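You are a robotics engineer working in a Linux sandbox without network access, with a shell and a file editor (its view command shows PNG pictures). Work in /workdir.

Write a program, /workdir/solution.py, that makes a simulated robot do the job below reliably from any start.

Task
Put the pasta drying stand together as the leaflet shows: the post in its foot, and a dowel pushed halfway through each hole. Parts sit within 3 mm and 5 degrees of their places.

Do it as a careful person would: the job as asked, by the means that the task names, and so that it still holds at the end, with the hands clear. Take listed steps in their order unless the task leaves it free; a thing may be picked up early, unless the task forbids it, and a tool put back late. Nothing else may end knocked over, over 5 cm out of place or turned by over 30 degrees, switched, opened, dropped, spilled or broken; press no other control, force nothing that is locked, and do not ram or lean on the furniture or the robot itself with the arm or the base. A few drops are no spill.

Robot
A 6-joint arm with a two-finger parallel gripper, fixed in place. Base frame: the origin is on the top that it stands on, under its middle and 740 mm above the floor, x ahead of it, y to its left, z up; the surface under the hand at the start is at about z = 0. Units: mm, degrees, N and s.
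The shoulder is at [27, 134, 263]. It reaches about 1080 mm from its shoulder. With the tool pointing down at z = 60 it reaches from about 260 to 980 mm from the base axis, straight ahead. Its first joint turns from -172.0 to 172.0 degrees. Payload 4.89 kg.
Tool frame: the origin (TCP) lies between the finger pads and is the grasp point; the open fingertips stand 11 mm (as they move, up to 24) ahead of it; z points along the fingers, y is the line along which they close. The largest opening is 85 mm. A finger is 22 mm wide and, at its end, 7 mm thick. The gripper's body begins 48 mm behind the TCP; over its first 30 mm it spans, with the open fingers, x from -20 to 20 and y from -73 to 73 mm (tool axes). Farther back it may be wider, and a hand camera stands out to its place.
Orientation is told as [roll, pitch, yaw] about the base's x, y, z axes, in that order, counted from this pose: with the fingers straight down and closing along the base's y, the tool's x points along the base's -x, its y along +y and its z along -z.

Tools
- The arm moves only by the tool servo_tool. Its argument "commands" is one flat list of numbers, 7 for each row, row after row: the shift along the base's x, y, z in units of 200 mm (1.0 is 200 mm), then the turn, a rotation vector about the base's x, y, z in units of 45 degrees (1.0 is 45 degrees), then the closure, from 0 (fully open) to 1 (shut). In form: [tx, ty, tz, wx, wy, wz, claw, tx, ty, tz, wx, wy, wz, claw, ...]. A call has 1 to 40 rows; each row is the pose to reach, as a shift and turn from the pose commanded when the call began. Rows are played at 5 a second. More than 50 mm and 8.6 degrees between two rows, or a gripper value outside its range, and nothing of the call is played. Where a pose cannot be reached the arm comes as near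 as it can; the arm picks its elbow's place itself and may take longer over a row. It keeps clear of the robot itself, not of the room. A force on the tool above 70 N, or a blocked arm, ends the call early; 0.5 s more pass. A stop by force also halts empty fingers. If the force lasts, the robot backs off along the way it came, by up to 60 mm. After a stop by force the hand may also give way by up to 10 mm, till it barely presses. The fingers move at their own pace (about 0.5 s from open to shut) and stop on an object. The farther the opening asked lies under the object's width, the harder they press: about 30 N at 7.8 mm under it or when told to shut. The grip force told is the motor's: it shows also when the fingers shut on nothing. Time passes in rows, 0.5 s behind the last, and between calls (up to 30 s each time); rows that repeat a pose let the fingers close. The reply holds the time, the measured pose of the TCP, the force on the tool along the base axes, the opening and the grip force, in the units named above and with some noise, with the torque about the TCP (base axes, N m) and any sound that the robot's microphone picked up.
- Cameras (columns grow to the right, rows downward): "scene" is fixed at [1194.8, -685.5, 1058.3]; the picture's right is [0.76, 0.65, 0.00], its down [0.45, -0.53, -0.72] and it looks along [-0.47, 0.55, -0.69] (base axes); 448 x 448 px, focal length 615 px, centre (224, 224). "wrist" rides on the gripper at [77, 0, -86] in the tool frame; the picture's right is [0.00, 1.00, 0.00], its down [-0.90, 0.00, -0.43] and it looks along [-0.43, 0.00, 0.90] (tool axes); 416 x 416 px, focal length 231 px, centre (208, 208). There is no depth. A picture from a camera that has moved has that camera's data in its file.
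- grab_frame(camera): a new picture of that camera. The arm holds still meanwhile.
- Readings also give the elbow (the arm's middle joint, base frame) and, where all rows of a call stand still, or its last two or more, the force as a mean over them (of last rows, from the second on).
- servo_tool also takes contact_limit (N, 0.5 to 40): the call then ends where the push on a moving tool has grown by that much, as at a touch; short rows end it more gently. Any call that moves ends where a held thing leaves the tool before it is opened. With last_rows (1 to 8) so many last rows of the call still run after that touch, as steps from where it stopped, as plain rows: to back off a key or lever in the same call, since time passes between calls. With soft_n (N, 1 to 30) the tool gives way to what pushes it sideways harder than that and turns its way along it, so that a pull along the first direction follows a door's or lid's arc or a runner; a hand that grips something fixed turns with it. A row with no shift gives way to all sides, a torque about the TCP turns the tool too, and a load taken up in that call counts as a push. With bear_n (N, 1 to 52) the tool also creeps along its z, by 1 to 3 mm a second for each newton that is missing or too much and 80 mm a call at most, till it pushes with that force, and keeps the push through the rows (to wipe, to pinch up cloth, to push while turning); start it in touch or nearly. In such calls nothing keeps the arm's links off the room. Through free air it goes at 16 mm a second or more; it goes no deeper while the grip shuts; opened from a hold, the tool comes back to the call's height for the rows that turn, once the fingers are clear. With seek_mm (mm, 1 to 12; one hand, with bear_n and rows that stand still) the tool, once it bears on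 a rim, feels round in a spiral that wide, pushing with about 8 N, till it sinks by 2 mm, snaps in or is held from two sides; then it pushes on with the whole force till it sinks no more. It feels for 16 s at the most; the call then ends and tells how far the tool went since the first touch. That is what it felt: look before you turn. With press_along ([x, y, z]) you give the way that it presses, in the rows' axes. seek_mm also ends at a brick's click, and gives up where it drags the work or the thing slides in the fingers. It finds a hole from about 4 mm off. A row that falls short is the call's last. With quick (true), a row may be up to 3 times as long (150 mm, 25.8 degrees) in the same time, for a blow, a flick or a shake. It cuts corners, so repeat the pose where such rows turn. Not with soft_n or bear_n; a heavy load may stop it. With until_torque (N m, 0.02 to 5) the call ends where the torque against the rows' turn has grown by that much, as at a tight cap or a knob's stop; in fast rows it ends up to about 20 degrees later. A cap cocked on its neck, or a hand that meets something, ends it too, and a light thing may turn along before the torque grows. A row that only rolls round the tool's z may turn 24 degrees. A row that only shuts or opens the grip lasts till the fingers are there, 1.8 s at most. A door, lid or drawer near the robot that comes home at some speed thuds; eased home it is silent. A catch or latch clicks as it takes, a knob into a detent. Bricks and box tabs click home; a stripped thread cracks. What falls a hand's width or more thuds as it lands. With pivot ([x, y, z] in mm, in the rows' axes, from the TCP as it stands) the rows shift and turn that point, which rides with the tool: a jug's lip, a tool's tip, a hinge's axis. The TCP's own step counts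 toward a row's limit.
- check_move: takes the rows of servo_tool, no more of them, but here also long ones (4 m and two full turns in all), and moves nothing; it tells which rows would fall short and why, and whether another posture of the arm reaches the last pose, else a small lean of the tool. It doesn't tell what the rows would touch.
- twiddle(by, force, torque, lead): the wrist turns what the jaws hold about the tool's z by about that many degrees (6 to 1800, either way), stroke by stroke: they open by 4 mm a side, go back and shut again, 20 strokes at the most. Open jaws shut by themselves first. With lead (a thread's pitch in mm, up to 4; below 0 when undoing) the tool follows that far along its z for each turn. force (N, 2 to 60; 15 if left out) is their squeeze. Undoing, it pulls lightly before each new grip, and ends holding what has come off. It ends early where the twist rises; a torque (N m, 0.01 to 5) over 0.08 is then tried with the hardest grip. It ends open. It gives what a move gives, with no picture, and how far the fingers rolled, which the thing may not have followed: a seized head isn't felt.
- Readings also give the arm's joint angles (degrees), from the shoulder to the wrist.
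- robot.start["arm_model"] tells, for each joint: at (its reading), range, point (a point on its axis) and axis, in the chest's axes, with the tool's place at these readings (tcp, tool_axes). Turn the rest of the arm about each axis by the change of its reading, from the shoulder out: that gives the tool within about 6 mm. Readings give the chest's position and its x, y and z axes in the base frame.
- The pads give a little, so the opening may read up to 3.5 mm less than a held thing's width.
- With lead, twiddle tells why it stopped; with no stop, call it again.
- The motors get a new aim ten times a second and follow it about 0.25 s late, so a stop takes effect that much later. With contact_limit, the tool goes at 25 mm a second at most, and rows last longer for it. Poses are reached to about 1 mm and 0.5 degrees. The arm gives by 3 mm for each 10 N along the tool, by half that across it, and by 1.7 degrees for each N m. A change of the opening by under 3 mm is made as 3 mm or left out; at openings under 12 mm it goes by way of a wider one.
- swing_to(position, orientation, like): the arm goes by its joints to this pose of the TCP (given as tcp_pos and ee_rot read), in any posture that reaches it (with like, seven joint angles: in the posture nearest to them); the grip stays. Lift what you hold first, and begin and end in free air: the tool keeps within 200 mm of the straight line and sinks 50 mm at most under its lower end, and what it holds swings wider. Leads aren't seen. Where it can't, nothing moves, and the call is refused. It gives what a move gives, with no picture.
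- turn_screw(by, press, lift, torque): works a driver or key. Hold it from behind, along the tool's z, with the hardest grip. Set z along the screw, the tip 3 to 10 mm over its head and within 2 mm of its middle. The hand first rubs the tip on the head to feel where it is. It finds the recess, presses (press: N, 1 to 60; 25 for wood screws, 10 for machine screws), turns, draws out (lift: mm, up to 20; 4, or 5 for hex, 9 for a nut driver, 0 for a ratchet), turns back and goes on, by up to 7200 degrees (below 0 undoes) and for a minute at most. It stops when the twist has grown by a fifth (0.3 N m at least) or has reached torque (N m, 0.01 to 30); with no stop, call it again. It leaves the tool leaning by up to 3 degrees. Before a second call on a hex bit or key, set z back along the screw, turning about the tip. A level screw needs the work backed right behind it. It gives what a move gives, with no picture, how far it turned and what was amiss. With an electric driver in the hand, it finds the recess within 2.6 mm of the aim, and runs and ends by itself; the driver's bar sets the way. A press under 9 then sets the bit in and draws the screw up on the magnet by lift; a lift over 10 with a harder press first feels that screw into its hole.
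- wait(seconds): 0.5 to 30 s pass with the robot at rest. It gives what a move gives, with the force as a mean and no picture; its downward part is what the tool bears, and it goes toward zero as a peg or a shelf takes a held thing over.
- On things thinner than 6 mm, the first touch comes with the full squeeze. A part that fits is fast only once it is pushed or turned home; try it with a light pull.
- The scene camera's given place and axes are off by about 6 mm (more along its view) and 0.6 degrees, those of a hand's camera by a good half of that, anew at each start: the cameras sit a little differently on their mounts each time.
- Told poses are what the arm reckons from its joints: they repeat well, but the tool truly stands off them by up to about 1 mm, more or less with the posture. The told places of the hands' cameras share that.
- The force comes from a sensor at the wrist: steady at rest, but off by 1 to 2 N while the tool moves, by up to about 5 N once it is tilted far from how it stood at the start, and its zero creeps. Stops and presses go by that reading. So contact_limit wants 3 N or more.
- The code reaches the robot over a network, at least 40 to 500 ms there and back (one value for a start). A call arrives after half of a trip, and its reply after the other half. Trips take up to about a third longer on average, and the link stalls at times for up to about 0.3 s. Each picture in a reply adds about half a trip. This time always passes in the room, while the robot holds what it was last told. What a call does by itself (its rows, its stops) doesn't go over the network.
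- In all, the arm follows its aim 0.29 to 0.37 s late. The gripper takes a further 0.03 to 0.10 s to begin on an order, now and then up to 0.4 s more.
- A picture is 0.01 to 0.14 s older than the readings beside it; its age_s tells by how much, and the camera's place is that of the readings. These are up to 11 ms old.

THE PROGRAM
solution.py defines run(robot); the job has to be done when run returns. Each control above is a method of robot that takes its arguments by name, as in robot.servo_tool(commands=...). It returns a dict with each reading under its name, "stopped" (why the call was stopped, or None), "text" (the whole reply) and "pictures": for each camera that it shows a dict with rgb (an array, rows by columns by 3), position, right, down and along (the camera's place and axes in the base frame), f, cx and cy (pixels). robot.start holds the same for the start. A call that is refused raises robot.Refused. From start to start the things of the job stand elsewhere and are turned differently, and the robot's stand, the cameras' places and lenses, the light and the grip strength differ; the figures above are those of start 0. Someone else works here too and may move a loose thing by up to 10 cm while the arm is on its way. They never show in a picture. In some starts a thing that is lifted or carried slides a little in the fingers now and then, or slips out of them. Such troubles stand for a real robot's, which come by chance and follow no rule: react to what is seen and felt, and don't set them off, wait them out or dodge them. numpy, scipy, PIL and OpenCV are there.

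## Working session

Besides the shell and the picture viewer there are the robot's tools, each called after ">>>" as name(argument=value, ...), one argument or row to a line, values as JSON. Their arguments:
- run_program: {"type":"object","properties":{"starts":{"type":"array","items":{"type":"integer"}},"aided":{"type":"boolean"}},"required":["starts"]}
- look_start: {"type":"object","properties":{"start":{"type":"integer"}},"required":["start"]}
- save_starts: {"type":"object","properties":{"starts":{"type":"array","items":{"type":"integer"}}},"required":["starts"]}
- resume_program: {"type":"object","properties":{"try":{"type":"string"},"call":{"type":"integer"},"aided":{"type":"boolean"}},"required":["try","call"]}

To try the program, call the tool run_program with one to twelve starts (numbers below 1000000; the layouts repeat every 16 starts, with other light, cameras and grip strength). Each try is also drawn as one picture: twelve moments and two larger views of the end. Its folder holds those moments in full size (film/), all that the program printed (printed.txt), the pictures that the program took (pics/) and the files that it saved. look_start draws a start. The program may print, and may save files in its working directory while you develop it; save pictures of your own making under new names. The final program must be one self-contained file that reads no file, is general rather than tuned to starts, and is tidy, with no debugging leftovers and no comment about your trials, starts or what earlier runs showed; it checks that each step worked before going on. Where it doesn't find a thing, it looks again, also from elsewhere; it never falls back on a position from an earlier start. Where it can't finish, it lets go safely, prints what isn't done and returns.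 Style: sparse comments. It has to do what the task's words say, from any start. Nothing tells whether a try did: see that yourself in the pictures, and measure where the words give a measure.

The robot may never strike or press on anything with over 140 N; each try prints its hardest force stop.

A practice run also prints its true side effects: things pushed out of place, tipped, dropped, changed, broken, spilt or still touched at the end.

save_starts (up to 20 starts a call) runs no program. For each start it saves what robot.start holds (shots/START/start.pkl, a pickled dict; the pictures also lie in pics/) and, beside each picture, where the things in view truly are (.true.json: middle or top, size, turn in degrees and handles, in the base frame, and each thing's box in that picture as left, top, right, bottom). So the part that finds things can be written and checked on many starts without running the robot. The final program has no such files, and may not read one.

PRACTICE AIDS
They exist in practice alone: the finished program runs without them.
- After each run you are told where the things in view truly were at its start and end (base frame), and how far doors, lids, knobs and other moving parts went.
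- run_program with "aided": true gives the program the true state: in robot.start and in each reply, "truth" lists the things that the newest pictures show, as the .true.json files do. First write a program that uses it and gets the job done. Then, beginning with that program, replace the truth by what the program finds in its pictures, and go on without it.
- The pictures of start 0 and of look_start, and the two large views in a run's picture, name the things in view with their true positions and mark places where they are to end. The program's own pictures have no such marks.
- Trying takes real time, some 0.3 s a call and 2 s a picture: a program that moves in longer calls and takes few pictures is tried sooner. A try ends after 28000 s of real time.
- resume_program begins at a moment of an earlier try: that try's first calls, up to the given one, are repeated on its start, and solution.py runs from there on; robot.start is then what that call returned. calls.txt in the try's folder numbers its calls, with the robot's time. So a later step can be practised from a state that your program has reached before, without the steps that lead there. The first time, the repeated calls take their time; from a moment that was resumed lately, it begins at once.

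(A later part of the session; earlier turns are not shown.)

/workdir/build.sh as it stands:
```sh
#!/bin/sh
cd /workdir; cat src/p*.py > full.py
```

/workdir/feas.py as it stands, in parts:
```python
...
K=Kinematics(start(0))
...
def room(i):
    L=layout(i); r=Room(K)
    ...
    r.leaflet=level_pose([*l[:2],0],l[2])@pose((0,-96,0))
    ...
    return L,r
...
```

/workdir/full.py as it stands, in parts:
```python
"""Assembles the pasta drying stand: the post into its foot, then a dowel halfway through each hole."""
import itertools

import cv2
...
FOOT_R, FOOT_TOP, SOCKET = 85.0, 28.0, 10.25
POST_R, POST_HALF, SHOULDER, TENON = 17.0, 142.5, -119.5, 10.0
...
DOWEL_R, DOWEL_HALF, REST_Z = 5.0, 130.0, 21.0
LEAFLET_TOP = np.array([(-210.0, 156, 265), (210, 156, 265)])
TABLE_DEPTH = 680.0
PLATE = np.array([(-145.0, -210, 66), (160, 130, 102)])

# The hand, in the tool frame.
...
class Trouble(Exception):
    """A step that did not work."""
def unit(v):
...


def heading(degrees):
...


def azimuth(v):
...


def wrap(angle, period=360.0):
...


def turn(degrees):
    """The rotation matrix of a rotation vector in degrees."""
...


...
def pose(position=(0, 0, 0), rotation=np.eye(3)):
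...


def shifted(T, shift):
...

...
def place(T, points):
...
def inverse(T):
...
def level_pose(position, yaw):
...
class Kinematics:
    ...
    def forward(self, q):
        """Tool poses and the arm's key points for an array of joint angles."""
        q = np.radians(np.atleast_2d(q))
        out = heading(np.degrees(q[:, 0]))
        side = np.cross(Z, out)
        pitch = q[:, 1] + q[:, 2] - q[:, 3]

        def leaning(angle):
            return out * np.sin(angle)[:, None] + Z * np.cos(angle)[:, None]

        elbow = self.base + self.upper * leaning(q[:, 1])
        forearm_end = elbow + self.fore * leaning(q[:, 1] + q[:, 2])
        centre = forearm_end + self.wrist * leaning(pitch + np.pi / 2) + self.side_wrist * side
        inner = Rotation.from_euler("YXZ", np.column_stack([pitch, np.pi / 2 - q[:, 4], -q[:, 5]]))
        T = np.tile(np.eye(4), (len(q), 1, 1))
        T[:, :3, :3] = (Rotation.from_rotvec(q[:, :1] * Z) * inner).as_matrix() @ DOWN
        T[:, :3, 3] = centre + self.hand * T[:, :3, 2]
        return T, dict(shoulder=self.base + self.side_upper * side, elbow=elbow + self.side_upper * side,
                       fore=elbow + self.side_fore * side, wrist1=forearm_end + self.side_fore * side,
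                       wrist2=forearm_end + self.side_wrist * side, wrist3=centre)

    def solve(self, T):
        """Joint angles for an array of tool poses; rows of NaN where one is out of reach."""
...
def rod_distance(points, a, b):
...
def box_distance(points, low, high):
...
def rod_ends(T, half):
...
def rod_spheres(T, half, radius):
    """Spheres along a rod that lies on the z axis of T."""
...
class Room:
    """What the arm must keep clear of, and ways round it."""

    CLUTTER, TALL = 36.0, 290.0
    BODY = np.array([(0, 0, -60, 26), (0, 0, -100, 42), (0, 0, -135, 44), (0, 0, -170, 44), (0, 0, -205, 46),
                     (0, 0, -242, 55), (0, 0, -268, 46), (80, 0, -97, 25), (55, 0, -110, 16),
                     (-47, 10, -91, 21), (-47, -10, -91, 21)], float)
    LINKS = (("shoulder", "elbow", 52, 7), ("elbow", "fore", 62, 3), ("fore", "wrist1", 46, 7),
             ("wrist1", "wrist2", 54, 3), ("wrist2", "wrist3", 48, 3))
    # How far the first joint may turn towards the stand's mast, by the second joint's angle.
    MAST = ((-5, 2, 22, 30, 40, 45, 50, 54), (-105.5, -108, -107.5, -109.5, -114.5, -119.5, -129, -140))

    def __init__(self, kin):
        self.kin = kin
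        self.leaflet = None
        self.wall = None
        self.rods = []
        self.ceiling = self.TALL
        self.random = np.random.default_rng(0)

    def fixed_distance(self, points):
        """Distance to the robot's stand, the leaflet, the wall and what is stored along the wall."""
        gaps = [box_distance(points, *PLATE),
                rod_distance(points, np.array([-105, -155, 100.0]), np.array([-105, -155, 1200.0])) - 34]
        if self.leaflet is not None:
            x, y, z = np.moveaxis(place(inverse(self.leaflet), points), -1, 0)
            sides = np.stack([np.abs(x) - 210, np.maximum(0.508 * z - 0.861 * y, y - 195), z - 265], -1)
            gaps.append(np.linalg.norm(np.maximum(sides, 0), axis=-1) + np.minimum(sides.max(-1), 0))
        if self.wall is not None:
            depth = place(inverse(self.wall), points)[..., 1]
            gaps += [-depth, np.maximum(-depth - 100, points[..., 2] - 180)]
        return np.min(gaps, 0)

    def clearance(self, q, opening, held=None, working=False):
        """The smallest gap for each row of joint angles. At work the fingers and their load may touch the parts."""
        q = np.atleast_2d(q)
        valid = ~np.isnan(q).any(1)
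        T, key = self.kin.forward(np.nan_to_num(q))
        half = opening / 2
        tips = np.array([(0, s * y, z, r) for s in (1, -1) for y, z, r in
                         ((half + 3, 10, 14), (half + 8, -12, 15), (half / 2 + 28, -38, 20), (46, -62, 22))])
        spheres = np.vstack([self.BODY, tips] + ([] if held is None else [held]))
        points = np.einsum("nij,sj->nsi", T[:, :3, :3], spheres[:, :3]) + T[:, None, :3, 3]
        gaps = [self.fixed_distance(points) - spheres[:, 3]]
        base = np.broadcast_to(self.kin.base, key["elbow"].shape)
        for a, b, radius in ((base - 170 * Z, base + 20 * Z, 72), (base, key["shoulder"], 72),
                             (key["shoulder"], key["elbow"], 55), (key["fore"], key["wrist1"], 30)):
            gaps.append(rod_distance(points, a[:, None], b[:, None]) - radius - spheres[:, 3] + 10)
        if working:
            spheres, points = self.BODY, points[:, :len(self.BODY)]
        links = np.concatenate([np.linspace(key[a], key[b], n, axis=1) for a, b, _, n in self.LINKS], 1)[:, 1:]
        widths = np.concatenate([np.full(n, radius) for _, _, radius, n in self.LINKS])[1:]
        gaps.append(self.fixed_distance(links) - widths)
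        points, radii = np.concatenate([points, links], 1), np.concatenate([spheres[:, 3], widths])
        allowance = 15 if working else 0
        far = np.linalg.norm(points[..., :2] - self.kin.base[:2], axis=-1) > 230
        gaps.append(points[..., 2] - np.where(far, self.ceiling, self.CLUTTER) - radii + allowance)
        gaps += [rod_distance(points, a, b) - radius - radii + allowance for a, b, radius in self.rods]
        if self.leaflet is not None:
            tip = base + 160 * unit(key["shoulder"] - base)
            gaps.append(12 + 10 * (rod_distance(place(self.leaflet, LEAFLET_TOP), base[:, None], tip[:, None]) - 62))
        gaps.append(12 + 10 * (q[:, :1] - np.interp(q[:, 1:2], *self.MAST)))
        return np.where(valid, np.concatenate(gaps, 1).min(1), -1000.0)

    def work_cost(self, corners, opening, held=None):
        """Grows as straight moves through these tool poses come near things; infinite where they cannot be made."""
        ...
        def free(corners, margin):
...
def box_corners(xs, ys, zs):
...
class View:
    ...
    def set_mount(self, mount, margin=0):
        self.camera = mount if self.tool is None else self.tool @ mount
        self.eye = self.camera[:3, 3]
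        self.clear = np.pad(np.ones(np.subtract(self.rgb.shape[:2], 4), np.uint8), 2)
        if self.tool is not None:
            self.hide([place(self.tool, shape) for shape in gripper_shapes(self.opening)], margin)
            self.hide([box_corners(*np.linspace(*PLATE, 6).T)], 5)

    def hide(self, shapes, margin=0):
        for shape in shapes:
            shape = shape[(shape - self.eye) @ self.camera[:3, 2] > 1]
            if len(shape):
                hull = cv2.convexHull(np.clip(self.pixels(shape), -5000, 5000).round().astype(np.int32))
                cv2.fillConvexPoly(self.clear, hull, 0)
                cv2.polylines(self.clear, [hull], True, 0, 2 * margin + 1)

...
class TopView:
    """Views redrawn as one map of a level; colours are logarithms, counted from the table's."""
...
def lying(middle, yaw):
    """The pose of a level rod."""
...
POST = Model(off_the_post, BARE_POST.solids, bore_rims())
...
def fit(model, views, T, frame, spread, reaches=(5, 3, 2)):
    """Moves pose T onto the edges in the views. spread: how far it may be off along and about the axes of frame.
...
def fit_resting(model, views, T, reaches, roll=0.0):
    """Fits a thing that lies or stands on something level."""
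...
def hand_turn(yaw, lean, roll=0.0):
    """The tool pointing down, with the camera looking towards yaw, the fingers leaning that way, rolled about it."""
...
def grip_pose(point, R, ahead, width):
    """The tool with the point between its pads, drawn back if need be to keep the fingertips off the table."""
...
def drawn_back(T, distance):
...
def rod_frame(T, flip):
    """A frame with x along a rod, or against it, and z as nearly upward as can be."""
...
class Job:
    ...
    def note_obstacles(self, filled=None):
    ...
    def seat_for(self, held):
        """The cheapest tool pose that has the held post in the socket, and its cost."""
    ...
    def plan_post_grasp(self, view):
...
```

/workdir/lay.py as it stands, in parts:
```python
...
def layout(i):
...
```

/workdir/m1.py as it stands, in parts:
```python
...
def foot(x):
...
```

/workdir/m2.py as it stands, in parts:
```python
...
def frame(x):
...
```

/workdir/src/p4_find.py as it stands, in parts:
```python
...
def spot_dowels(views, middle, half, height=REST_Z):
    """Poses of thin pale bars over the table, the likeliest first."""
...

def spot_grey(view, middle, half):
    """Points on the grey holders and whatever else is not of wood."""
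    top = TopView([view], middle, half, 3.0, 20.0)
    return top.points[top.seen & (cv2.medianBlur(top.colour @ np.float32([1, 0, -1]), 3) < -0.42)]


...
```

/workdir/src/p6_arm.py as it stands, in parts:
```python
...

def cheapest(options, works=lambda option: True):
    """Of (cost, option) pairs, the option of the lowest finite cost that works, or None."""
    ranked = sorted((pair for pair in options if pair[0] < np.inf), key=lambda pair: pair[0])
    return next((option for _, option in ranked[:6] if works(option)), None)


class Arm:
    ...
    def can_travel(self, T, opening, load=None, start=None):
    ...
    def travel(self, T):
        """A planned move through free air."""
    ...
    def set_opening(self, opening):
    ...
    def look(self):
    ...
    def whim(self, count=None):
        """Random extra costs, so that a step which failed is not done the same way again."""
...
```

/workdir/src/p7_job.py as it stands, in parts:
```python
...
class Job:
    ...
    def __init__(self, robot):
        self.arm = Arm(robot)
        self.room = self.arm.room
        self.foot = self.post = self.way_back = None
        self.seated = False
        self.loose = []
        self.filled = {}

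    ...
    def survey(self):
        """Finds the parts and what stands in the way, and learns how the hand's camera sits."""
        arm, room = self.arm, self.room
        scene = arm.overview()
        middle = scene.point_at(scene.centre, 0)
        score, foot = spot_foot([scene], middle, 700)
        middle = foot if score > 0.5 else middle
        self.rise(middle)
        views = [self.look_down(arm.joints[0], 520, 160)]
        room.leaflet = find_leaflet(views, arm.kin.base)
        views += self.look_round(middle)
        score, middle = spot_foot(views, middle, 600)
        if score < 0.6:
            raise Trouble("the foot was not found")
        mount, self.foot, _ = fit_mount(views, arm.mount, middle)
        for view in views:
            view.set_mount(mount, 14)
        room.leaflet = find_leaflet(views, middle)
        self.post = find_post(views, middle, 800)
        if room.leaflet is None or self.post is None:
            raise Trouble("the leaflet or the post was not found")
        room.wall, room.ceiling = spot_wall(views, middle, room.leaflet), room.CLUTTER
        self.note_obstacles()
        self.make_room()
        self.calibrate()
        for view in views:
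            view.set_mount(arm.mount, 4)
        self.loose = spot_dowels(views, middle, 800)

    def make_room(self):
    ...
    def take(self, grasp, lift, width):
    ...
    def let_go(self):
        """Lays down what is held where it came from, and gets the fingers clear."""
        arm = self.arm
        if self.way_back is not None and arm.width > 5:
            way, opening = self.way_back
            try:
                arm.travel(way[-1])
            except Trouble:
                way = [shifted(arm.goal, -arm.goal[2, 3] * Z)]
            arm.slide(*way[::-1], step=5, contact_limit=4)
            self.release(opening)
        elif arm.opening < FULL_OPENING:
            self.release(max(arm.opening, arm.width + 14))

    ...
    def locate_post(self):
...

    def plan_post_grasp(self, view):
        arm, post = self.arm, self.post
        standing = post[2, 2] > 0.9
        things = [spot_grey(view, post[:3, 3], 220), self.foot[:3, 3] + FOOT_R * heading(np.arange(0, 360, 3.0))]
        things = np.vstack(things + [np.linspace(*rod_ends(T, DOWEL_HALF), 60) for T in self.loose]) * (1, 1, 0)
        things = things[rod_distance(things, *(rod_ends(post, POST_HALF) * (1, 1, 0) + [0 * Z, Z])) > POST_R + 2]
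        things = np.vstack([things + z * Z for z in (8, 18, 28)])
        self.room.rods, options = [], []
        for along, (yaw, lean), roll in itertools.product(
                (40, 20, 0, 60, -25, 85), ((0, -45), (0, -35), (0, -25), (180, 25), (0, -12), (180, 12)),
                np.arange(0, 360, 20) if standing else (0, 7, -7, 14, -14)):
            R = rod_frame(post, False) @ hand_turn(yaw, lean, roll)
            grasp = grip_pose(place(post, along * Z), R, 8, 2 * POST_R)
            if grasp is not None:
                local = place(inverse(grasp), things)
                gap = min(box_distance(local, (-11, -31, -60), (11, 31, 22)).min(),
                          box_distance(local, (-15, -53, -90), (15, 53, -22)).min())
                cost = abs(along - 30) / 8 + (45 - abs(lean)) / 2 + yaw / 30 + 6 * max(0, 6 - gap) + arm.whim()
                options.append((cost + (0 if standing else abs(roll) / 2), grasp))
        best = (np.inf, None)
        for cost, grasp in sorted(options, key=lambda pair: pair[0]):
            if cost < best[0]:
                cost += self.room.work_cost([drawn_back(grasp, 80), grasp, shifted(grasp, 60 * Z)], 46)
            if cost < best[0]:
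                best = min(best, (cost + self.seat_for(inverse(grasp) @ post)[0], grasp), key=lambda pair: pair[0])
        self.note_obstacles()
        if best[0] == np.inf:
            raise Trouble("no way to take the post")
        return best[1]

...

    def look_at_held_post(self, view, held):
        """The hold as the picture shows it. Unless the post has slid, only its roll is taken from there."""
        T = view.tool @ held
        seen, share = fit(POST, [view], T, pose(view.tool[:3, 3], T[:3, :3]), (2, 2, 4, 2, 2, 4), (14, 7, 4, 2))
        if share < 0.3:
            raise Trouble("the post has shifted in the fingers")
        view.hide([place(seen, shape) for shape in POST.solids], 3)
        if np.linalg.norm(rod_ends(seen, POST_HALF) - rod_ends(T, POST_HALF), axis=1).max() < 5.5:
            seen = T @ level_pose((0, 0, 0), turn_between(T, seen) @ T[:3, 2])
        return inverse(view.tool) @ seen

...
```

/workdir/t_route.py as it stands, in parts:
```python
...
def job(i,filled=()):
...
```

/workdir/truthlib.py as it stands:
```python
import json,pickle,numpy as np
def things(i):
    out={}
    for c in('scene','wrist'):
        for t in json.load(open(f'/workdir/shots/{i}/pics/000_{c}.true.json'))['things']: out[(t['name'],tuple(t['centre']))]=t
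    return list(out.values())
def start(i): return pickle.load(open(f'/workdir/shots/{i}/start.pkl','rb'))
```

View /workdir/view/a.png

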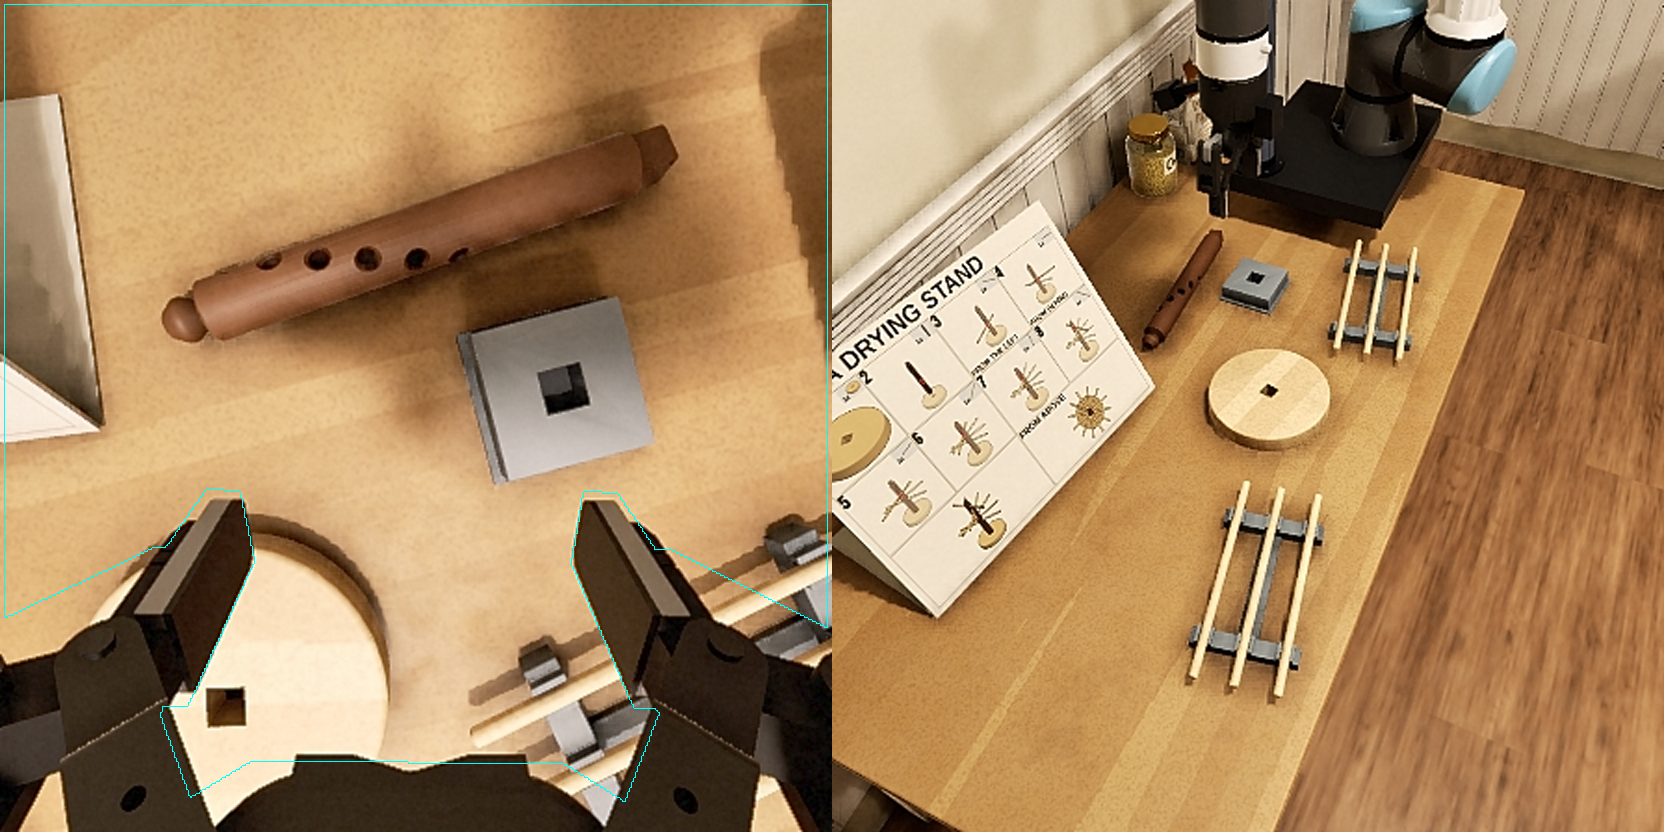

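```bash
cd /workdir && python - <<'EOF'
def edit(p,*pairs):
    s=open(p).read()
    for a,b in pairs:
        assert s.count(a)==1,(p,a,s.count(a))
        s=s.replace(a,b)
    open(p,'w').write(s)
open('ed.py','w').write('''def edit(p,*pairs):
    p='/workdir/'+p; s=open(p).read()
    for a,b in pairs:
        assert s.count(a)==1,(p,a,s.count(a))
        s=s.replace(a,b)
    open(p,'w').write(s)
''')
edit('src/p1_kin.py',('''        return T, dict(shoulder=self.base + self.side_upper * side, elbow=elbow + self.side_upper * side,
                       fore=elbow + self.side_fore * side, wrist1=forearm_end + self.side_fore * side,
                       wrist2=forearm_end + self.side_wrist * side, wrist3=centre)
''','''        return T, dict(side=side, shoulder=self.base + self.side_upper * side, elbow=elbow + self.side_upper * side,
                       fore=elbow + self.side_fore * side, wrist1=forearm_end + self.side_fore * side,
                       wrist2=forearm_end + self.side_wrist * side, wrist3=centre)
'''))
edit('src/p2_room.py',('''    LINKS = (("shoulder", "elbow", 52, 7), ("elbow", "fore", 62, 3), ("fore", "wrist1", 46, 7),
             ("wrist1", "wrist2", 54, 3), ("wrist2", "wrist3", 48, 3))
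''',''),
('''    def clearance(self, q,''','''    def link_spheres(self, key):
        """Middles and radii of spheres that cover the arm's links, with the joint housings at their ends."""
        cap = key["wrist2"] + 20 * unit(key["wrist2"] - key["wrist3"])
        links = [(key["shoulder"], key["elbow"], 52, 52, 7), (key["wrist1"], key["wrist2"], 50, 50, 3),
                 (cap, key["wrist3"], 46, 46, 4)]
        links += [(key["fore"] + s * key["side"], key["wrist1"] + s * key["side"], 66, 49, 11) for s in (20, -20)]
        return (np.concatenate([np.linspace(a, b, n, axis=1) for a, b, _, _, n in links], 1)[:, 1:],
                np.concatenate([np.linspace(*link[2:]) for link in links])[1:])

    def clearance(self, q,'''),
('''        links = np.concatenate([np.linspace(key[a], key[b], n, axis=1) for a, b, _, n in self.LINKS], 1)[:, 1:]
        widths = np.concatenate([np.full(n, radius) for _, _, radius, n in self.LINKS])[1:]
        gaps.append(self.fixed_distance(links) - widths)
        points, radii = np.concatenate([points, links], 1), np.concatenate([spheres[:, 3], widths])
        allowance = 15 if working else 0
        far = np.linalg.norm(points[..., :2] - self.kin.base[:2], axis=-1) > 230
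        gaps.append(points[..., 2] - np.where(far, self.ceiling, self.CLUTTER) - radii + allowance)
        gaps += [rod_distance(points, a, b) - radius - radii + allowance for a, b, radius in self.rods]
''','''        links, widths = self.link_spheres(key)
        gaps.append(self.fixed_distance(links, mast=False) - widths)
        points = np.concatenate([points, links], 1)
        radii = np.concatenate([spheres[:, 3] - (15 if working else 0), widths])
        far = np.linalg.norm(points[..., :2] - self.kin.base[:2], axis=-1) > 230
        gaps.append(points[..., 2] - np.where(far, self.ceiling, self.CLUTTER) - radii)
        gaps += [rod_distance(points, a, b) - radius - radii for a, b, radius in self.rods]
'''),
('''    def fixed_distance(self, points):''','''    def fixed_distance(self, points, mast=True):'''),
('''        gaps = [box_distance(points, *PLATE),
                rod_distance(points, np.array([-105, -155, 100.0]), np.array([-105, -155, 1200.0])) - 34]
''','''        gaps = [box_distance(points, *PLATE), rod_distance(points, *MAST) - (34 if mast else 14)]
'''),
('''    MAST = ((-5''','''    TURN_LIMIT = ((-5'''),
('''*self.MAST)''','''*self.TURN_LIMIT)'''))
edit('src/p0_head.py',('''PLATE = np.array([(-145.0, -210, 66), (160, 130, 102)])
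''','''
# The robot's stand.
PLATE = np.array([(-145.0, -210, 66), (160, 130, 102)])
MAST = np.array([(-105.0, -155, 100), (-105, -155, 1200)])
'''))
edit('src/p3_view.py',('''            self.hide([box_corners(*np.linspace(*PLATE, 6).T)], 5)
''',''),
('''    def hide(self, shapes, margin=0):
''','''    def without(self, shapes, margin=3):
        view = copy.copy(self)
        view.clear = self.clear.copy()
        view.hide(shapes, margin)
        return view

    def hide(self, shapes, margin=0):
'''))
edit('src/p0_head.py',('import itertools\n','import copy\nimport itertools\n'))
EOF
./build.sh; cat > t_post.py <<'EOF'
from t_route import *
import full as F, time
def pjob(i):
    J=job(i); L=layout(i); p=L['drilled post'][0]; J.seated=False
    J.post=level_pose(np.array(p['centre'],float),p['yaw']) if p['centre'][2]>100 else lying(np.array(p['centre'],float),p['yaw']-90)@level_pose((0,0,0),90)
    b=L['post block'][0]; B=place(level_pose(np.array(b['centre'],float),b['yaw']),[(x,y,0) for x in np.linspace(-40,40,21) for y in np.linspace(-40,40,21)])
    F.spot_grey=lambda *a:B
    if i in(10,14):
        r=np.linalg.norm((place(J.room.leaflet,LEAFLET_TOP)-K.base)[:,:2],axis=1).min(); J.room.leaflet=shifted(J.room.leaflet,{10:16,14:68}[i]*J.room.leaflet[:3,1])
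    J.note_obstacles(); return J
if __name__=='__main__':
  for i in (map(int,sys.argv[1:]) if sys.argv[1:] else range(16)):
    J=pjob(i); t=time.time()
    try:
        r=J.plan_post_grasp(None); g=r[0] if isinstance(r,tuple) else r; held=inverse(g)@J.post; J.room.rods=[]
        R=rod_frame(J.post,False)
        print(i,place(inverse(J.post),g[:3,3]),'z',np.round(np.degrees(np.arcsin(g[:3,2]@R))),'x',(g[:3,0]@R).round(1),'q',K.solve(g)[0],'seat %.0f'%J.seat_for(held)[0],'%.1fs'%(time.time()-t))
    except Trouble as e: print(i,e)
EOF
python t_post.py
```

```text
0 [ 0.   8.7 46.1] z [-35.   0. -55.] x [-0.8 -0.   0.6] q [-24.6  52.8  75.1  94.5  79.   16.1] seat 3 0.3s
1 [ 0.5  5.6 45.7] z [-45.  38.  21.] x [-0.7 -0.6 -0.4] q [-32.9  20.7 138.9 201.2 108.8  19.9] seat 3 0.9s
2 [ 3.5 14.  34.5] z [-45. -10. -43.] x [-0.7  0.2  0.7] q [-111.7   43.5   99.1  103.6  118.1  -10.8] seat 3 0.3s
3 [-3.7 15.  10.8] z [-35.  11. -53.] x [-0.8 -0.1  0.6] q [  -6.8   47.2  151.2  224.9  117.4 -160.8] seat 5 0.2s
4 [ 0.   8.7 26.1] z [-35.   0. -55.] x [-0.8  0.   0.6] q [-91.3  36.7 130.  167.6 125.  -91.6] seat 3 0.2s
5 [-3.8 15.2  7.3] z [-25.  13. -62.] x [-0.9 -0.1  0.4] q [ -62.8   37.3  154.4  207.9  113.7 -156.3] seat 3 0.4s
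6 [ 0.   8.7 46.1] z [-35.  -0. -55.] x [-0.8 -0.   0.6] q [-93.7  45.5 101.4 141.8 124.7 -81.2] seat 4 0.3s
7 no way to take the postTraceback (most recent call last):
  File "/workdir/t_post.py", line 13, in <module>
    J=pjob(i); t=time.time()
  File "/workdir/t_post.py", line 6, in pjob
    b=L['post block'][0]; B=place(level_pose(np.array(b['centre'],float),b['yaw']),[(x,y,0) for x in np.linspace(-40,40,21) for y in np.linspace(-40,40,21)])
      ~^^^^^^^^^^^^^^
KeyError: 'post block'
```

```bash
cd /workdir && sed -i "s/b=L\['post block'\]\[0\];/b=L.get('post block',[dict(centre=(0,0,0),yaw=0)])[0];/" t_post.py && python t_post.py 8 9 10 11 12 13 14 15; cat > t_c.py <<'EOF'
from t_post import *
for i in map(int,sys.argv[1:]):
    J=pjob(i); post=J.post; r=J.room; r.rods=[]
    print(i,post[:3,3],post[:3,2],'leaflet',r.leaflet[:3,3],azimuth(r.leaflet[:3,0]),'wall',r.wall[:3,3],'foot',J.foot[:3,3])
    res=[]
    for along,(yaw,lean),roll in itertools.product((100,85,60,40,20,0,-25,-50),[(0,l) for l in(-45,-35,-25,-12,0,12)]+[(180,l) for l in(25,12,0,-12)],(0,7,-7,14,-14,21,-21)):
        R=rod_frame(post,False)@hand_turn(yaw,lean,roll); g=grip_pose(place(post,along*Z),R,8,34)
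        if g is None: continue
        q=K.solve([g,drawn_back(g,80),shifted(g,60*Z)]); c=r.clearance(q,46,working=True)
        res.append((min(c[0],c[1]),along,yaw,lean,roll,c.round(),q[0].round(),round(J.seat_for(inverse(g)@post)[0],0) if min(c[0],c[1])>5 else None))
    res.sort(key=lambda x:-x[0])
    for x in res[:14]: print('  ',x[1:])
EOF
python t_c.py 7 2
```

```text
8 [ 0.   8.7 46.1] z [-35.   0. -55.] x [-0.8  0.   0.6] q [-79.3  36.9 108.2 110.1  89.    1.4] seat 4 0.3s
9 no way to take the post
10 [ 0.   8.1 21.7] z [-12.   0. -78.] x [-1.  -0.   0.2] q [ -8.5  43.1  98.9 140.6 101.9 -83.3] seat 4 0.3s
11 [ 0.   8.7 46.1] z [-35.  -0. -55.] x [-0.8 -0.   0.6] q [-79.6  47.7  87.4 106.7 111.4 -34.1] seat 3 0.3s
12 [ 0.   8.7 46.1] z [-35.   0. -55.] x [-0.8 -0.   0.6] q [38.2 65.9 47.6 79.  96.2 -8.9] seat 2 0.2s
13 [ 0.   8.7 46.1] z [-35.   0. -55.] x [-0.8 -0.   0.6] q [-31.7  44.9 145.6 217.2  66.6 141.9] seat 2 0.2s
14 [-0.   8.1 21.7] z [-12.  -0. -78.] x [-1.   0.   0.2] q [-33.9  68.3  42.4  99.1  93.1 -14.6] seat 5 0.2s
15 [ 1.4 11.5 22.5] z [-12.  -7. -76.] x [-1.   0.   0.2] q [  3.4  25.3 154.3 184.3  76.9 140.7] seat 4 0.2s
7 [ 448. -201.   17.] [ 0.7 -0.7  0. ] leaflet [ 820. -146.    0.] 180.0 wall [   0. -345.   -0.] foot [555.  17.   0.]
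   (-50, 180, -12, 21, array([42., 81., 49.]), array([ -30.,   30.,  143.,  181.,  113., -170.]), np.float64(inf))
   (-50, 0, 12, -21, array([42., 82., 51.]), array([-30.,  30., 143., 181., 113.,  10.]), np.float64(inf))
   (-50, 0, 12, -14, array([41., 73., 48.]), array([-35.,  29., 146., 185., 105.,   6.]), np.float64(inf))
   (-50, 0, 12, -7, array([39., 59., 41.]), array([-40.,  29., 148., 188.,  98.,   2.]), np.float64(inf))
   (-50, 0, 0, -21, array([37., 67., 46.]), array([-32.,  27., 136., 158., 110.,  13.]), np.float64(inf))
   (-50, 0, 0, -14, array([36., 50., 36.]), array([-36.,  26., 139., 162., 104.,   8.]), np.float64(inf))
   (-25, 0, 12, -21, array([33., 65., 33.]), array([-31.,  31., 140., 178., 113.,   9.]), np.float64(inf))
   (-50, 0, 12, 0, array([33., 44., 33.]), array([-46.,  29., 150., 191.,  90.,  -2.]), np.float64(inf))
   (-25, 180, -12, 21, array([32., 64., 32.]), array([ -31.,   31.,  140.,  178.,  113., -171.]), np.float64(inf))
   (-25, 0, 12, -14, array([31., 56., 31.]), array([-36.,  30., 142., 182., 105.,   6.]), np.float64(inf))
   (-25, 0, 0, -21, array([29., 49., 29.]), array([-32.,  28., 133., 157., 111.,  12.]), np.float64(inf))
   (-50, 0, -12, -21, array([28., 37., 28.]), array([-33.,  28., 128., 139., 108.,  16.]), np.float64(inf))
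   (-50, 180, 0, 21, array([27., 48., 27.]), array([ -32.,   27.,  136.,  158.,  110., -167.]), np.float64(inf))
   (-50, 0, 0, -7, array([27., 34., 27.]), array([-41.,  25., 141., 165.,  97.,   3.]), np.float64(inf))
2 [-103. -414.   17.] [ 0.1 -1.   0. ] leaflet [ -75.9 -823.4    0. ] 82.0 wall [-345.    0.    0.] foot [ 112. -574.    0.]
   (60, 0, -25, -21, array([28., 29., 12.]), array([-110.,   38.,  110.,  131.,  118.,  -16.]), np.float64(4.0))
   (40, 0, -35, -14, array([27., 30.,  6.]), array([-112.,   40.,  104.,  116.,  116.,  -16.]), np.float64(3.0))
   (100, 0, -12, -21, array([25., 22.,  9.]), array([-110.,   37.,  114.,  148.,  114.,  -22.]), np.float64(4.0))
   (100, 180, 12, 21, array([25., 22.,  9.]), array([-110.,   37.,  114.,  148.,  114.,  158.]), np.float64(4.0))
   (40, 0, -25, -21, array([20., 23., -0.]), array([-110.,   36.,  114.,  134.,  118.,  -17.]), np.float64(4.0))
   (40, 180, 25, 21, array([20., 23., -0.]), array([-110.,   36.,  114.,  134.,  118.,  163.]), np.float64(3.0))
   (85, 0, -12, -21, array([19., 20., -1.]), array([-110.,   36.,  116.,  150.,  114.,  -23.]), np.float64(4.0))
   (85, 180, 12, 21, array([19., 20., -1.]), array([-110.,   36.,  116.,  150.,  114.,  157.]), np.float64(4.0))
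   (20, 0, -35, -14, array([ 18.,  21., -12.]), array([-113.,   38.,  108.,  119.,  116.,  -17.]), np.float64(3.0))
   (20, 0, -45, -14, array([17., 18., 18.]), array([-112.,   43.,   99.,  104.,  118.,  -11.]), np.float64(3.0))
   (-25, 0, -45, -14, array([ 17.,  29., -14.]), array([-114.,   40.,  107.,  109.,  119.,  -13.]), np.float64(3.0))
   (40, 0, -45, -14, array([17., 18., 28.]), array([-111.,   45.,   95.,  101.,  118.,  -10.]), np.float64(3.0))
   (0, 0, -45, -14, array([17., 24.,  8.]), array([-113.,   42.,  103.,  106.,  119.,  -12.]), np.float64(3.0))
   (85, 0, -25, -21, array([17., 37., 19.]), array([-109.,   40.,  106.,  128.,  118.,  -15.]), np.float64(4.0))
```

```bash
cd /workdir && cat lay.py | head -30; sed -i 's/res.sort(key=lambda x:-x\[0\])/res=[x for x in res if x[-1]<np.inf]; res.sort(key=lambda x:-x[0])/; s/ if min(c\[0\],c\[1\])>5 else None/ if min(c[0],c[1])>-60 else np.inf/' t_c.py; python t_c.py 7 9;  python - <<'EOF'
import cv2,numpy as np
cv2.imwrite('/workdir/view/a.png',np.hstack([cv2.resize(cv2.imread('/workdir/shots/%d/pics/000_scene.png'%i),(780,780),interpolation=cv2.INTER_CUBIC) for i in (7,9)]))
EOF
```

```text
import sys; sys.path.insert(0,'/workdir')
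from truthlib import *
import os
def layout(i):
    T={}
    for j in range(i%16,80,16):
        if os.path.exists(f'/workdir/shots/{j}'):
            for t in things(j):
                k=[k for k in T if k[0]==t['name'] and np.linalg.norm(np.subtract(k[1],t['centre']))<8]
                if not k: T[(t['name'],tuple(t['centre']))]=t
    out={}
    for t in T.values(): out.setdefault(t['name'],[]).append(t)
    return out
# wall: direction of the normal pointing into the wall, offset
WALL={0:(90,545),1:(-135,345),2:(180,345),3:(-135,345),4:(180,345),5:(180,345),6:(180,345),7:(-90,345),8:(180,345),9:(180,345),10:(90,245),11:(180,345),12:(-45,345),13:(-90,345),14:(90,245),15:(-45,345)}
7 [ 448. -201.   17.] [ 0.7 -0.7  0. ] leaflet [ 820. -146.    0.] 180.0 wall [   0. -345.   -0.] foot [555.  17.   0.]
   (-25, 0, -12, -21, array([11., 20., 11.]), array([-34.,  29., 124., 137., 108.,  15.]), np.float64(11.0))
   (-25, 180, 0, 21, array([10., 31., 10.]), array([ -32.,   28.,  133.,  157.,  111., -168.]), np.float64(5.0))
   (-50, 180, 12, 21, array([ 8., 16.,  8.]), array([ -33.,   28.,  128.,  139.,  108., -164.]), np.float64(4.0))
   (-50, 0, -25, -21, array([ 8.,  5., 10.]), array([-35.,  31., 118., 121., 105.,  17.]), np.float64(4.0))
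   (-25, 180, 0, 14, array([-0., 14., -0.]), array([ -37.,   27.,  135.,  160.,  104., -172.]), np.float64(5.0))
   (-50, 180, 12, 14, array([-1.,  1., -1.]), array([ -37.,   26.,  130.,  143.,  102., -170.]), np.float64(4.0))
   (0, 0, -12, -21, array([-6.,  2., -6.]), array([-34.,  31., 120., 135., 108.,  14.]), np.float64(4.0))
   (0, 180, 0, 21, array([-7., 13., -7.]), array([ -33.,   30.,  129.,  155.,  111., -168.]), np.float64(5.0))
   (-50, 0, -25, -14, array([ 3., -8.,  3.]), array([-38.,  30., 121., 124., 100.,  11.]), np.float64(6.0))
   (-25, 180, 12, 21, array([-10.,  -1., -10.]), array([ -34.,   29.,  124.,  137.,  108., -165.]), np.float64(4.0))
   (40, 0, 12, -21, array([-12.,  20., -12.]), array([-33.,  33., 131., 173., 113.,   7.]), np.float64(13.0))
   (-25, 0, -25, -21, array([ -8., -13.,  -8.]), array([-36.,  33., 114., 119., 105.,  17.]), np.float64(3.0))
   (-50, 180, 25, 21, array([-12., -17., -12.]), array([ -35.,   31.,  118.,  121.,  105., -163.]), np.float64(4.0))
   (0, 180, 0, 14, array([-17.,  -3., -17.]), array([ -37.,   29.,  131.,  158.,  104., -173.]), np.float64(5.0))
9 [ -53. -414.   17.] [-0.5  0.9  0. ] leaflet [ -70.5 -816.4    0. ] 103.0 wall [-345.    0.    0.] foot [ 143. -531.    0.]
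```

View /workdir/view/a.png

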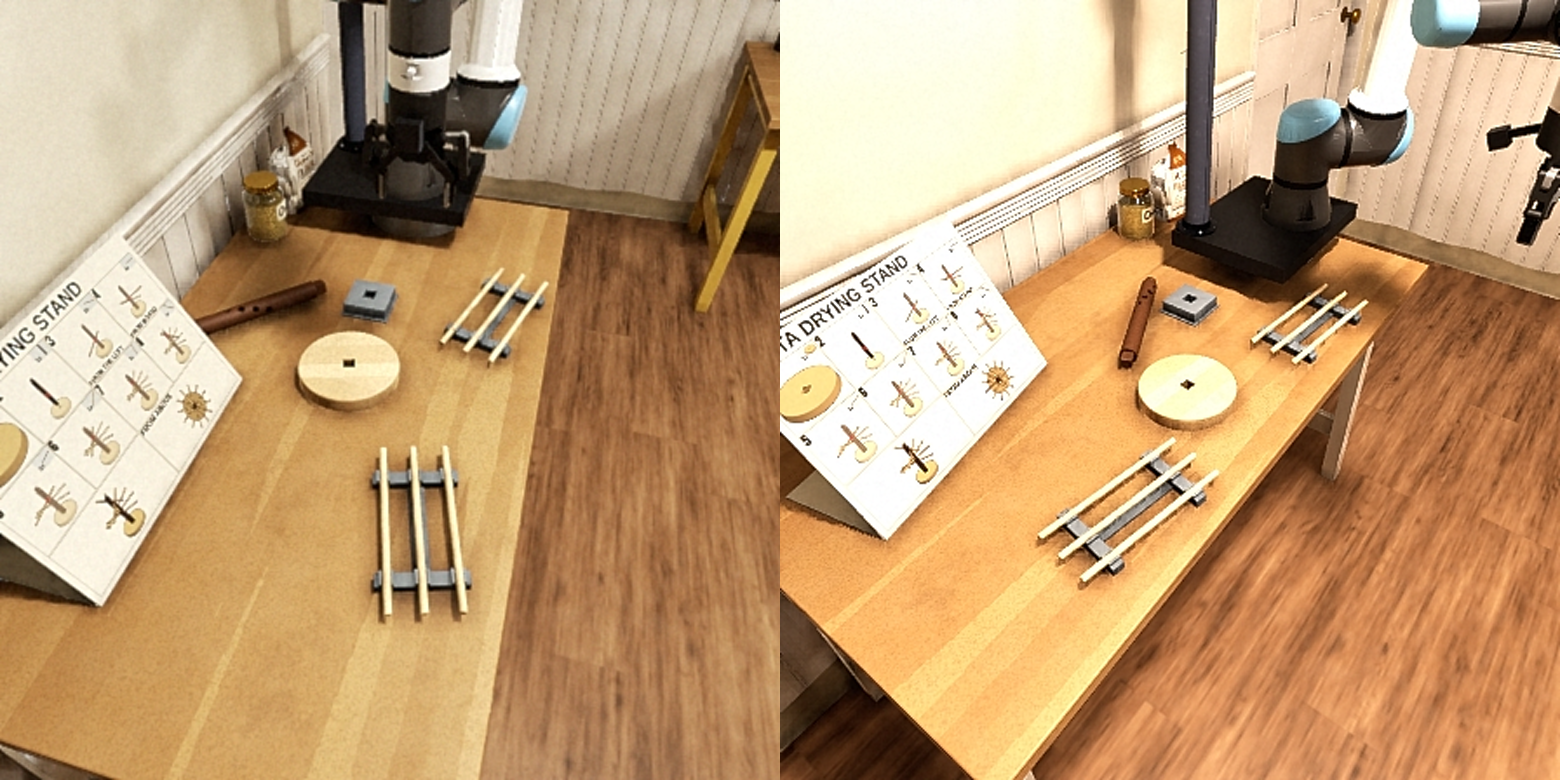

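```bash
cd /workdir && python - <<'EOF'
from ed import edit
import re
p='src/p7_job.py'; s=open(p).read()
a=s.index('    def plan_post_grasp(self, view):'); b=s.index('    def look_at_held_post(')
s=s[:a]+'''    def post_grasps(self, things):
        """(cost, grasp) for each way to get the fingers round the post, cheapest first. Best is a lean to the knob."""
        post, options = self.post, []
        standing = post[2, 2] > 0.9
        things = things[rod_distance(things, *(rod_ends(post, POST_HALF) * (1, 1, 0) + [0 * Z, Z])) > POST_R + 2]
        things = things[np.linalg.norm((things - post[:3, 3])[:, :2], axis=1) < 220]
        things = np.vstack([things + z * Z for z in (8, 18, 28)] + [-1000 * Z])
        for along, slant, yaw, roll in itertools.product((40, 20, 0, 60, -25, 85, -55, -90), (45, 35, 25, 12, -5, -22, -40),
                                                         (0, 180), np.arange(0, 360, 20) if standing else np.arange(-21, 22, 7)):
            lean = slant if yaw else -slant
            grasp = grip_pose(place(post, along * Z), rod_frame(post, False) @ hand_turn(yaw, lean, roll), 8, 2 * POST_R)
            if grasp is not None and lean < 30:
                local = place(inverse(grasp), things)
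                gap = min(box_distance(local, (-11, -31, -60), (11, 31, 22)).min(),
                          box_distance(local, (-15, -53, -90), (15, 53, -22)).min())
                cost = abs(along - 30) / 8 + (45 - abs(slant)) / 2 + yaw / 30 + 6 * max(0, 6 - gap) + self.arm.whim()
                options.append((cost + (0 if standing else abs(roll) / 2), grasp))
        return sorted(options, key=lambda pair: pair[0])

    def handy_place(self, things, held):
        """The tool pose that lays the held post where it is easily taken again, and its cost."""
        room, options = self.room, [(np.inf, None)]
        for radius, bearing, yaw in itertools.product((180, 250, 320), range(0, 360, 20), range(0, 360, 30)):
            middle = self.foot[:3, 3] + radius * heading(bearing) + POST_R * Z
            post = pose(middle, turn(yaw * Z) @ self.post[:3, :3])
            ends = rod_ends(post, POST_HALF)
            if (place(inverse(room.wall), ends)[:, 1].min() > 100 - TABLE_DEPTH
                    and room.fixed_distance(np.linspace(*ends, 5)).min() > 60
                    and rod_distance(things, *ends * (1, 1, 0)).min() > 55):
                again = pose(place(post, 40 * Z), rod_frame(post, False) @ hand_turn(0, -35))
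                tools = (post @ inverse(held), again)
                cost = sum(room.work_cost([drawn_back(T, 80), T, lifted(T)], 46) for T in tools)
                options.append((cost + np.linalg.norm(middle - self.post[:3, 3]) / 50 + abs(wrap(yaw)) / 30, tools[0]))
        return min(options, key=lambda pair: pair[0])

    def plan_post(self, view):
        """A grasp of the post, and None if it suits the foot, or else a tool pose that lays the post down elsewhere."""
        things = [self.clutter, spot_grey([view], self.post[:3, 3], 220), self.foot[:3, 3] + FOOT_R * heading(np.arange(360.0))]
        things = np.vstack(things + [np.linspace(*rod_ends(T, DOWEL_HALF), 60) for T in self.loose]) * (1, 1, 0)
        self.room.rods, direct, free = [], (60, None), []
        for cost, grasp in self.post_grasps(things):
            if cost < direct[0]:
                cost += self.room.work_cost([drawn_back(grasp, 80), grasp, lifted(grasp)], 46)
                free.append((cost, grasp))
            if cost < direct[0]:
                direct = min(direct, (cost + self.seat_for(inverse(grasp) @ self.post)[0], grasp), key=lambda pair: pair[0])
        grasp, aside = direct[1], None
        if grasp is None and self.post[2, 2] < 0.9:
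            grasp = cheapest(free, lambda grasp: self.arm.can_travel(drawn_back(grasp, 80), 46))
            aside = None if grasp is None else self.handy_place(things, inverse(grasp) @ self.post)[1]
        self.note_obstacles()
        if direct[1] is None and aside is None:
            raise Trouble("no way to take the post")
        return grasp, aside

    def take_post(self):
        """Returns the post's pose in the tool frame."""
        arm = self.arm
        for _ in range(3):
            view = self.locate_post()
            grasp, aside = self.plan_post(view)
            held = inverse(grasp) @ self.post
            arm.set_opening(46 if self.post[2, 2] < 0.9 else 60)
            arm.travel(drawn_back(grasp, 80))
            near = arm.look()
            post, share = fit_resting(POST, [near], self.post, (6, 3, 2), roll=3)
            if share < 0.45 or np.linalg.norm((post - self.post)[:3, 3]) > 8:
                raise Trouble("the post is not where it was")
            self.post = fit(POST, [view, near], post, post, (1, 1, 1, 0.3, 0.3, 3), (3, 2))[0]
            grasp = self.post @ inverse(held)
            self.room.rods = []
            self.take(grasp, [lifted(grasp)], 2 * POST_R)
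            arm.load = rod_spheres(held, POST_HALF, POST_R)
            if aside is None:
                return held
            arm.travel(lifted(aside))
            self.post, self.way_back = aside @ held, ([aside, lifted(aside)], 46)
            self.let_go()
        raise Trouble("the post lies awkwardly")

'''+s[b:]
open(p,'w').write(s)
edit(p,('''        self.loose = spot_dowels(views, middle, 800)
''','''        self.loose, self.clutter = spot_dowels(views, middle, 800), spot_grey(views, middle, 520)
'''),
('''        self.foot = self.post = self.way_back = None
''','''        self.foot = self.post = self.clutter = self.way_back = None
'''),
('''            try:
                arm.travel(way[-1])
''','''            try:
                arm.travel(way[-1])
'''))
edit('src/p6_arm.py',('''def cheapest(''','''def lifted(T):
    return drawn_back(shifted(T, 40 * Z), 35)


def cheapest('''))
edit('src/p4_find.py',('''def spot_grey(view, middle, half):''','''def spot_grey(views, middle, half):'''),('TopView([view], middle, half, 3.0, 20.0)','TopView(views, middle, half, 3.0, 20.0)'))
edit('t_post.py',("F.spot_grey=lambda *a:B","F.spot_grey=lambda *a:B; J.clutter=B"),
("r=J.plan_post_grasp(None); g=r[0] if isinstance(r,tuple) else r;","g,aside=J.plan_post(None);"),
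("'%.1fs'%(time.time()-t))","'%.1fs'%(time.time()-t),'' if aside is None else ('ASIDE',(aside@held)[:3,3],azimuth((aside@held)[:3,2])))"))
EOF
./build.sh; python t_post.py
```

```text
0 [ 0.   8.7 46.1] z [-35.   0. -55.] x [-0.8 -0.   0.6] q [-24.6  52.8  75.1  94.5  79.   16.1] seat 3 0.3s 
1 [ 0.5  5.6 45.7] z [-45.  38.  21.] x [-0.7 -0.6 -0.4] q [-32.9  20.7 138.9 201.2 108.8  19.9] seat 3 0.9s 
2 [ 3.5 14.  14.5] z [-45. -10. -43.] x [-0.7  0.2  0.7] q [-112.6   41.9  102.8  106.1  118.6  -11.5] seat 3 0.7s 
3 [-3.7 15.  10.8] z [-35.  11. -53.] x [-0.8 -0.1  0.6] q [  -6.8   47.2  151.2  224.9  117.4 -160.8] seat 5 0.3s 
4 [ 0.   8.7 26.1] z [-35.   0. -55.] x [-0.8  0.   0.6] q [-91.3  36.7 130.  167.6 125.  -91.6] seat 3 0.5s 
5 [-3.8 15.2  7.3] z [-25.  13. -62.] x [-0.9 -0.1  0.4] q [ -62.8   37.3  154.4  207.9  113.7 -156.3] seat 3 0.6s 
6 [ 0.   8.7 46.1] z [-35.  -0. -55.] x [-0.8 -0.   0.6] q [-93.7  45.5 101.4 141.8 124.7 -81.2] seat 4 0.4s 
7 no way to take the post
8 [ 0.   8.7 46.1] z [-35.   0. -55.] x [-0.8  0.   0.6] q [-79.3  36.9 108.2 110.1  89.    1.4] seat 4 0.3s 
9 no way to take the post
10 [ 0.   8.1 21.7] z [-12.   0. -78.] x [-1.  -0.   0.2] q [ -8.5  43.1  98.9 140.6 101.9 -83.3] seat 4 0.7s 
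11 [ 0.   8.7 46.1] z [-35.  -0. -55.] x [-0.8 -0.   0.6] q [-79.6  47.7  87.4 106.7 111.4 -34.1] seat 3 0.4s 
12 [ 0.   8.7 46.1] z [-35.   0. -55.] x [-0.8 -0.   0.6] q [38.2 65.9 47.6 79.  96.2 -8.9] seat 2 0.2s 
13 [ 0.   8.7 46.1] z [-35.   0. -55.] x [-0.8 -0.   0.6] q [-31.7  44.9 145.6 217.2  66.6 141.9] seat 2 0.3s 
14 [-0.   8.1 21.7] z [-12.  -0. -78.] x [-1.   0.   0.2] q [-33.9  68.3  42.4  99.1  93.1 -14.6] seat 5 0.5s 
15 [ 1.4 11.5 22.5] z [-12.  -7. -76.] x [-1.   0.   0.2] q [  3.4  25.3 154.3 184.3  76.9 140.7] seat 4 1.1s 
```

```bash
cd /workdir; cat > t_d.py <<'EOF'
from t_post import *
for i in (7,9):
    J=pjob(i); r=J.room; things=np.vstack([J.clutter,J.foot[:3,3]+FOOT_R*heading(np.arange(360.))]+[np.linspace(*rod_ends(T,130),60) for T in J.loose])*(1,1,0)
    r.rods=[]; free=[]
    for c,g in J.post_grasps(things):
        w=r.work_cost([drawn_back(g,80),g,lifted(g)],46)
        if w<np.inf: free.append((c+w,g))
    free.sort(key=lambda p:p[0]); print(i,len(free))
    for c,g in free[:5]:
        R=rod_frame(J.post,False); print('  ',round(c),place(inverse(J.post),g[:3,3]),np.round(np.degrees(np.arcsin(g[:3,2]@R))),K.solve(g)[0],J.arm.can_travel(drawn_back(g,80),46),J.handy_place(things,inverse(g)@J.post)[0])
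EOF
timeout 200 python t_d.py
```

```text
7 43
   22 [  1.5  12.2 -30. ] [ 22.  -6. -67.] [-40.3  36.4 149.1 207.2  97.9   0.9] True inf
   23 [  0.    8.8 -28.6] [ 22.   0. -68.] [-45.8  37.3 150.7 210.1  89.3  -1.6] True inf
   25 [  3.8  15.1 -31.3] [ 22. -13. -64.] [-34.9  36.1 147.2 203.7 106.3   3.4] True inf
   29 [  6.8  17.6 -32.6] [ 22. -19. -60.] [-29.9  36.4 144.9 199.5 114.4   6. ] True inf
   29 [  3.8  15.1 -61.3] [ 22. -13. -64.] [-34.   36.7 151.1 208.  106.6   4.3] True inf
9 67
   19 [-1.4 11.6 10.2] [ 40.   5. -49.] [-107.1   35.8  117.4  126.2  121.4  -34.9] True inf
   19 [ 0.   8.3 -6.9] [ 40.  -0. -50.] [-107.6   37.5  112.3  119.4  117.4  -38.1] True inf
   21 [ 0.   8.3 13.1] [ 40.  -0. -50.] [-109.2   36.4  115.3  122.   118.1  -39.6] True inf
   21 [-1.4 11.6 -9.8] [ 40.   5. -49.] [-105.6   36.9  114.3  123.4  120.7  -33.3] True inf
   21 [-3.6 14.6 27.4] [ 40.  11. -48.] [-106.5   34.6  122.4  133.2  125.7  -31.7] True inf
```

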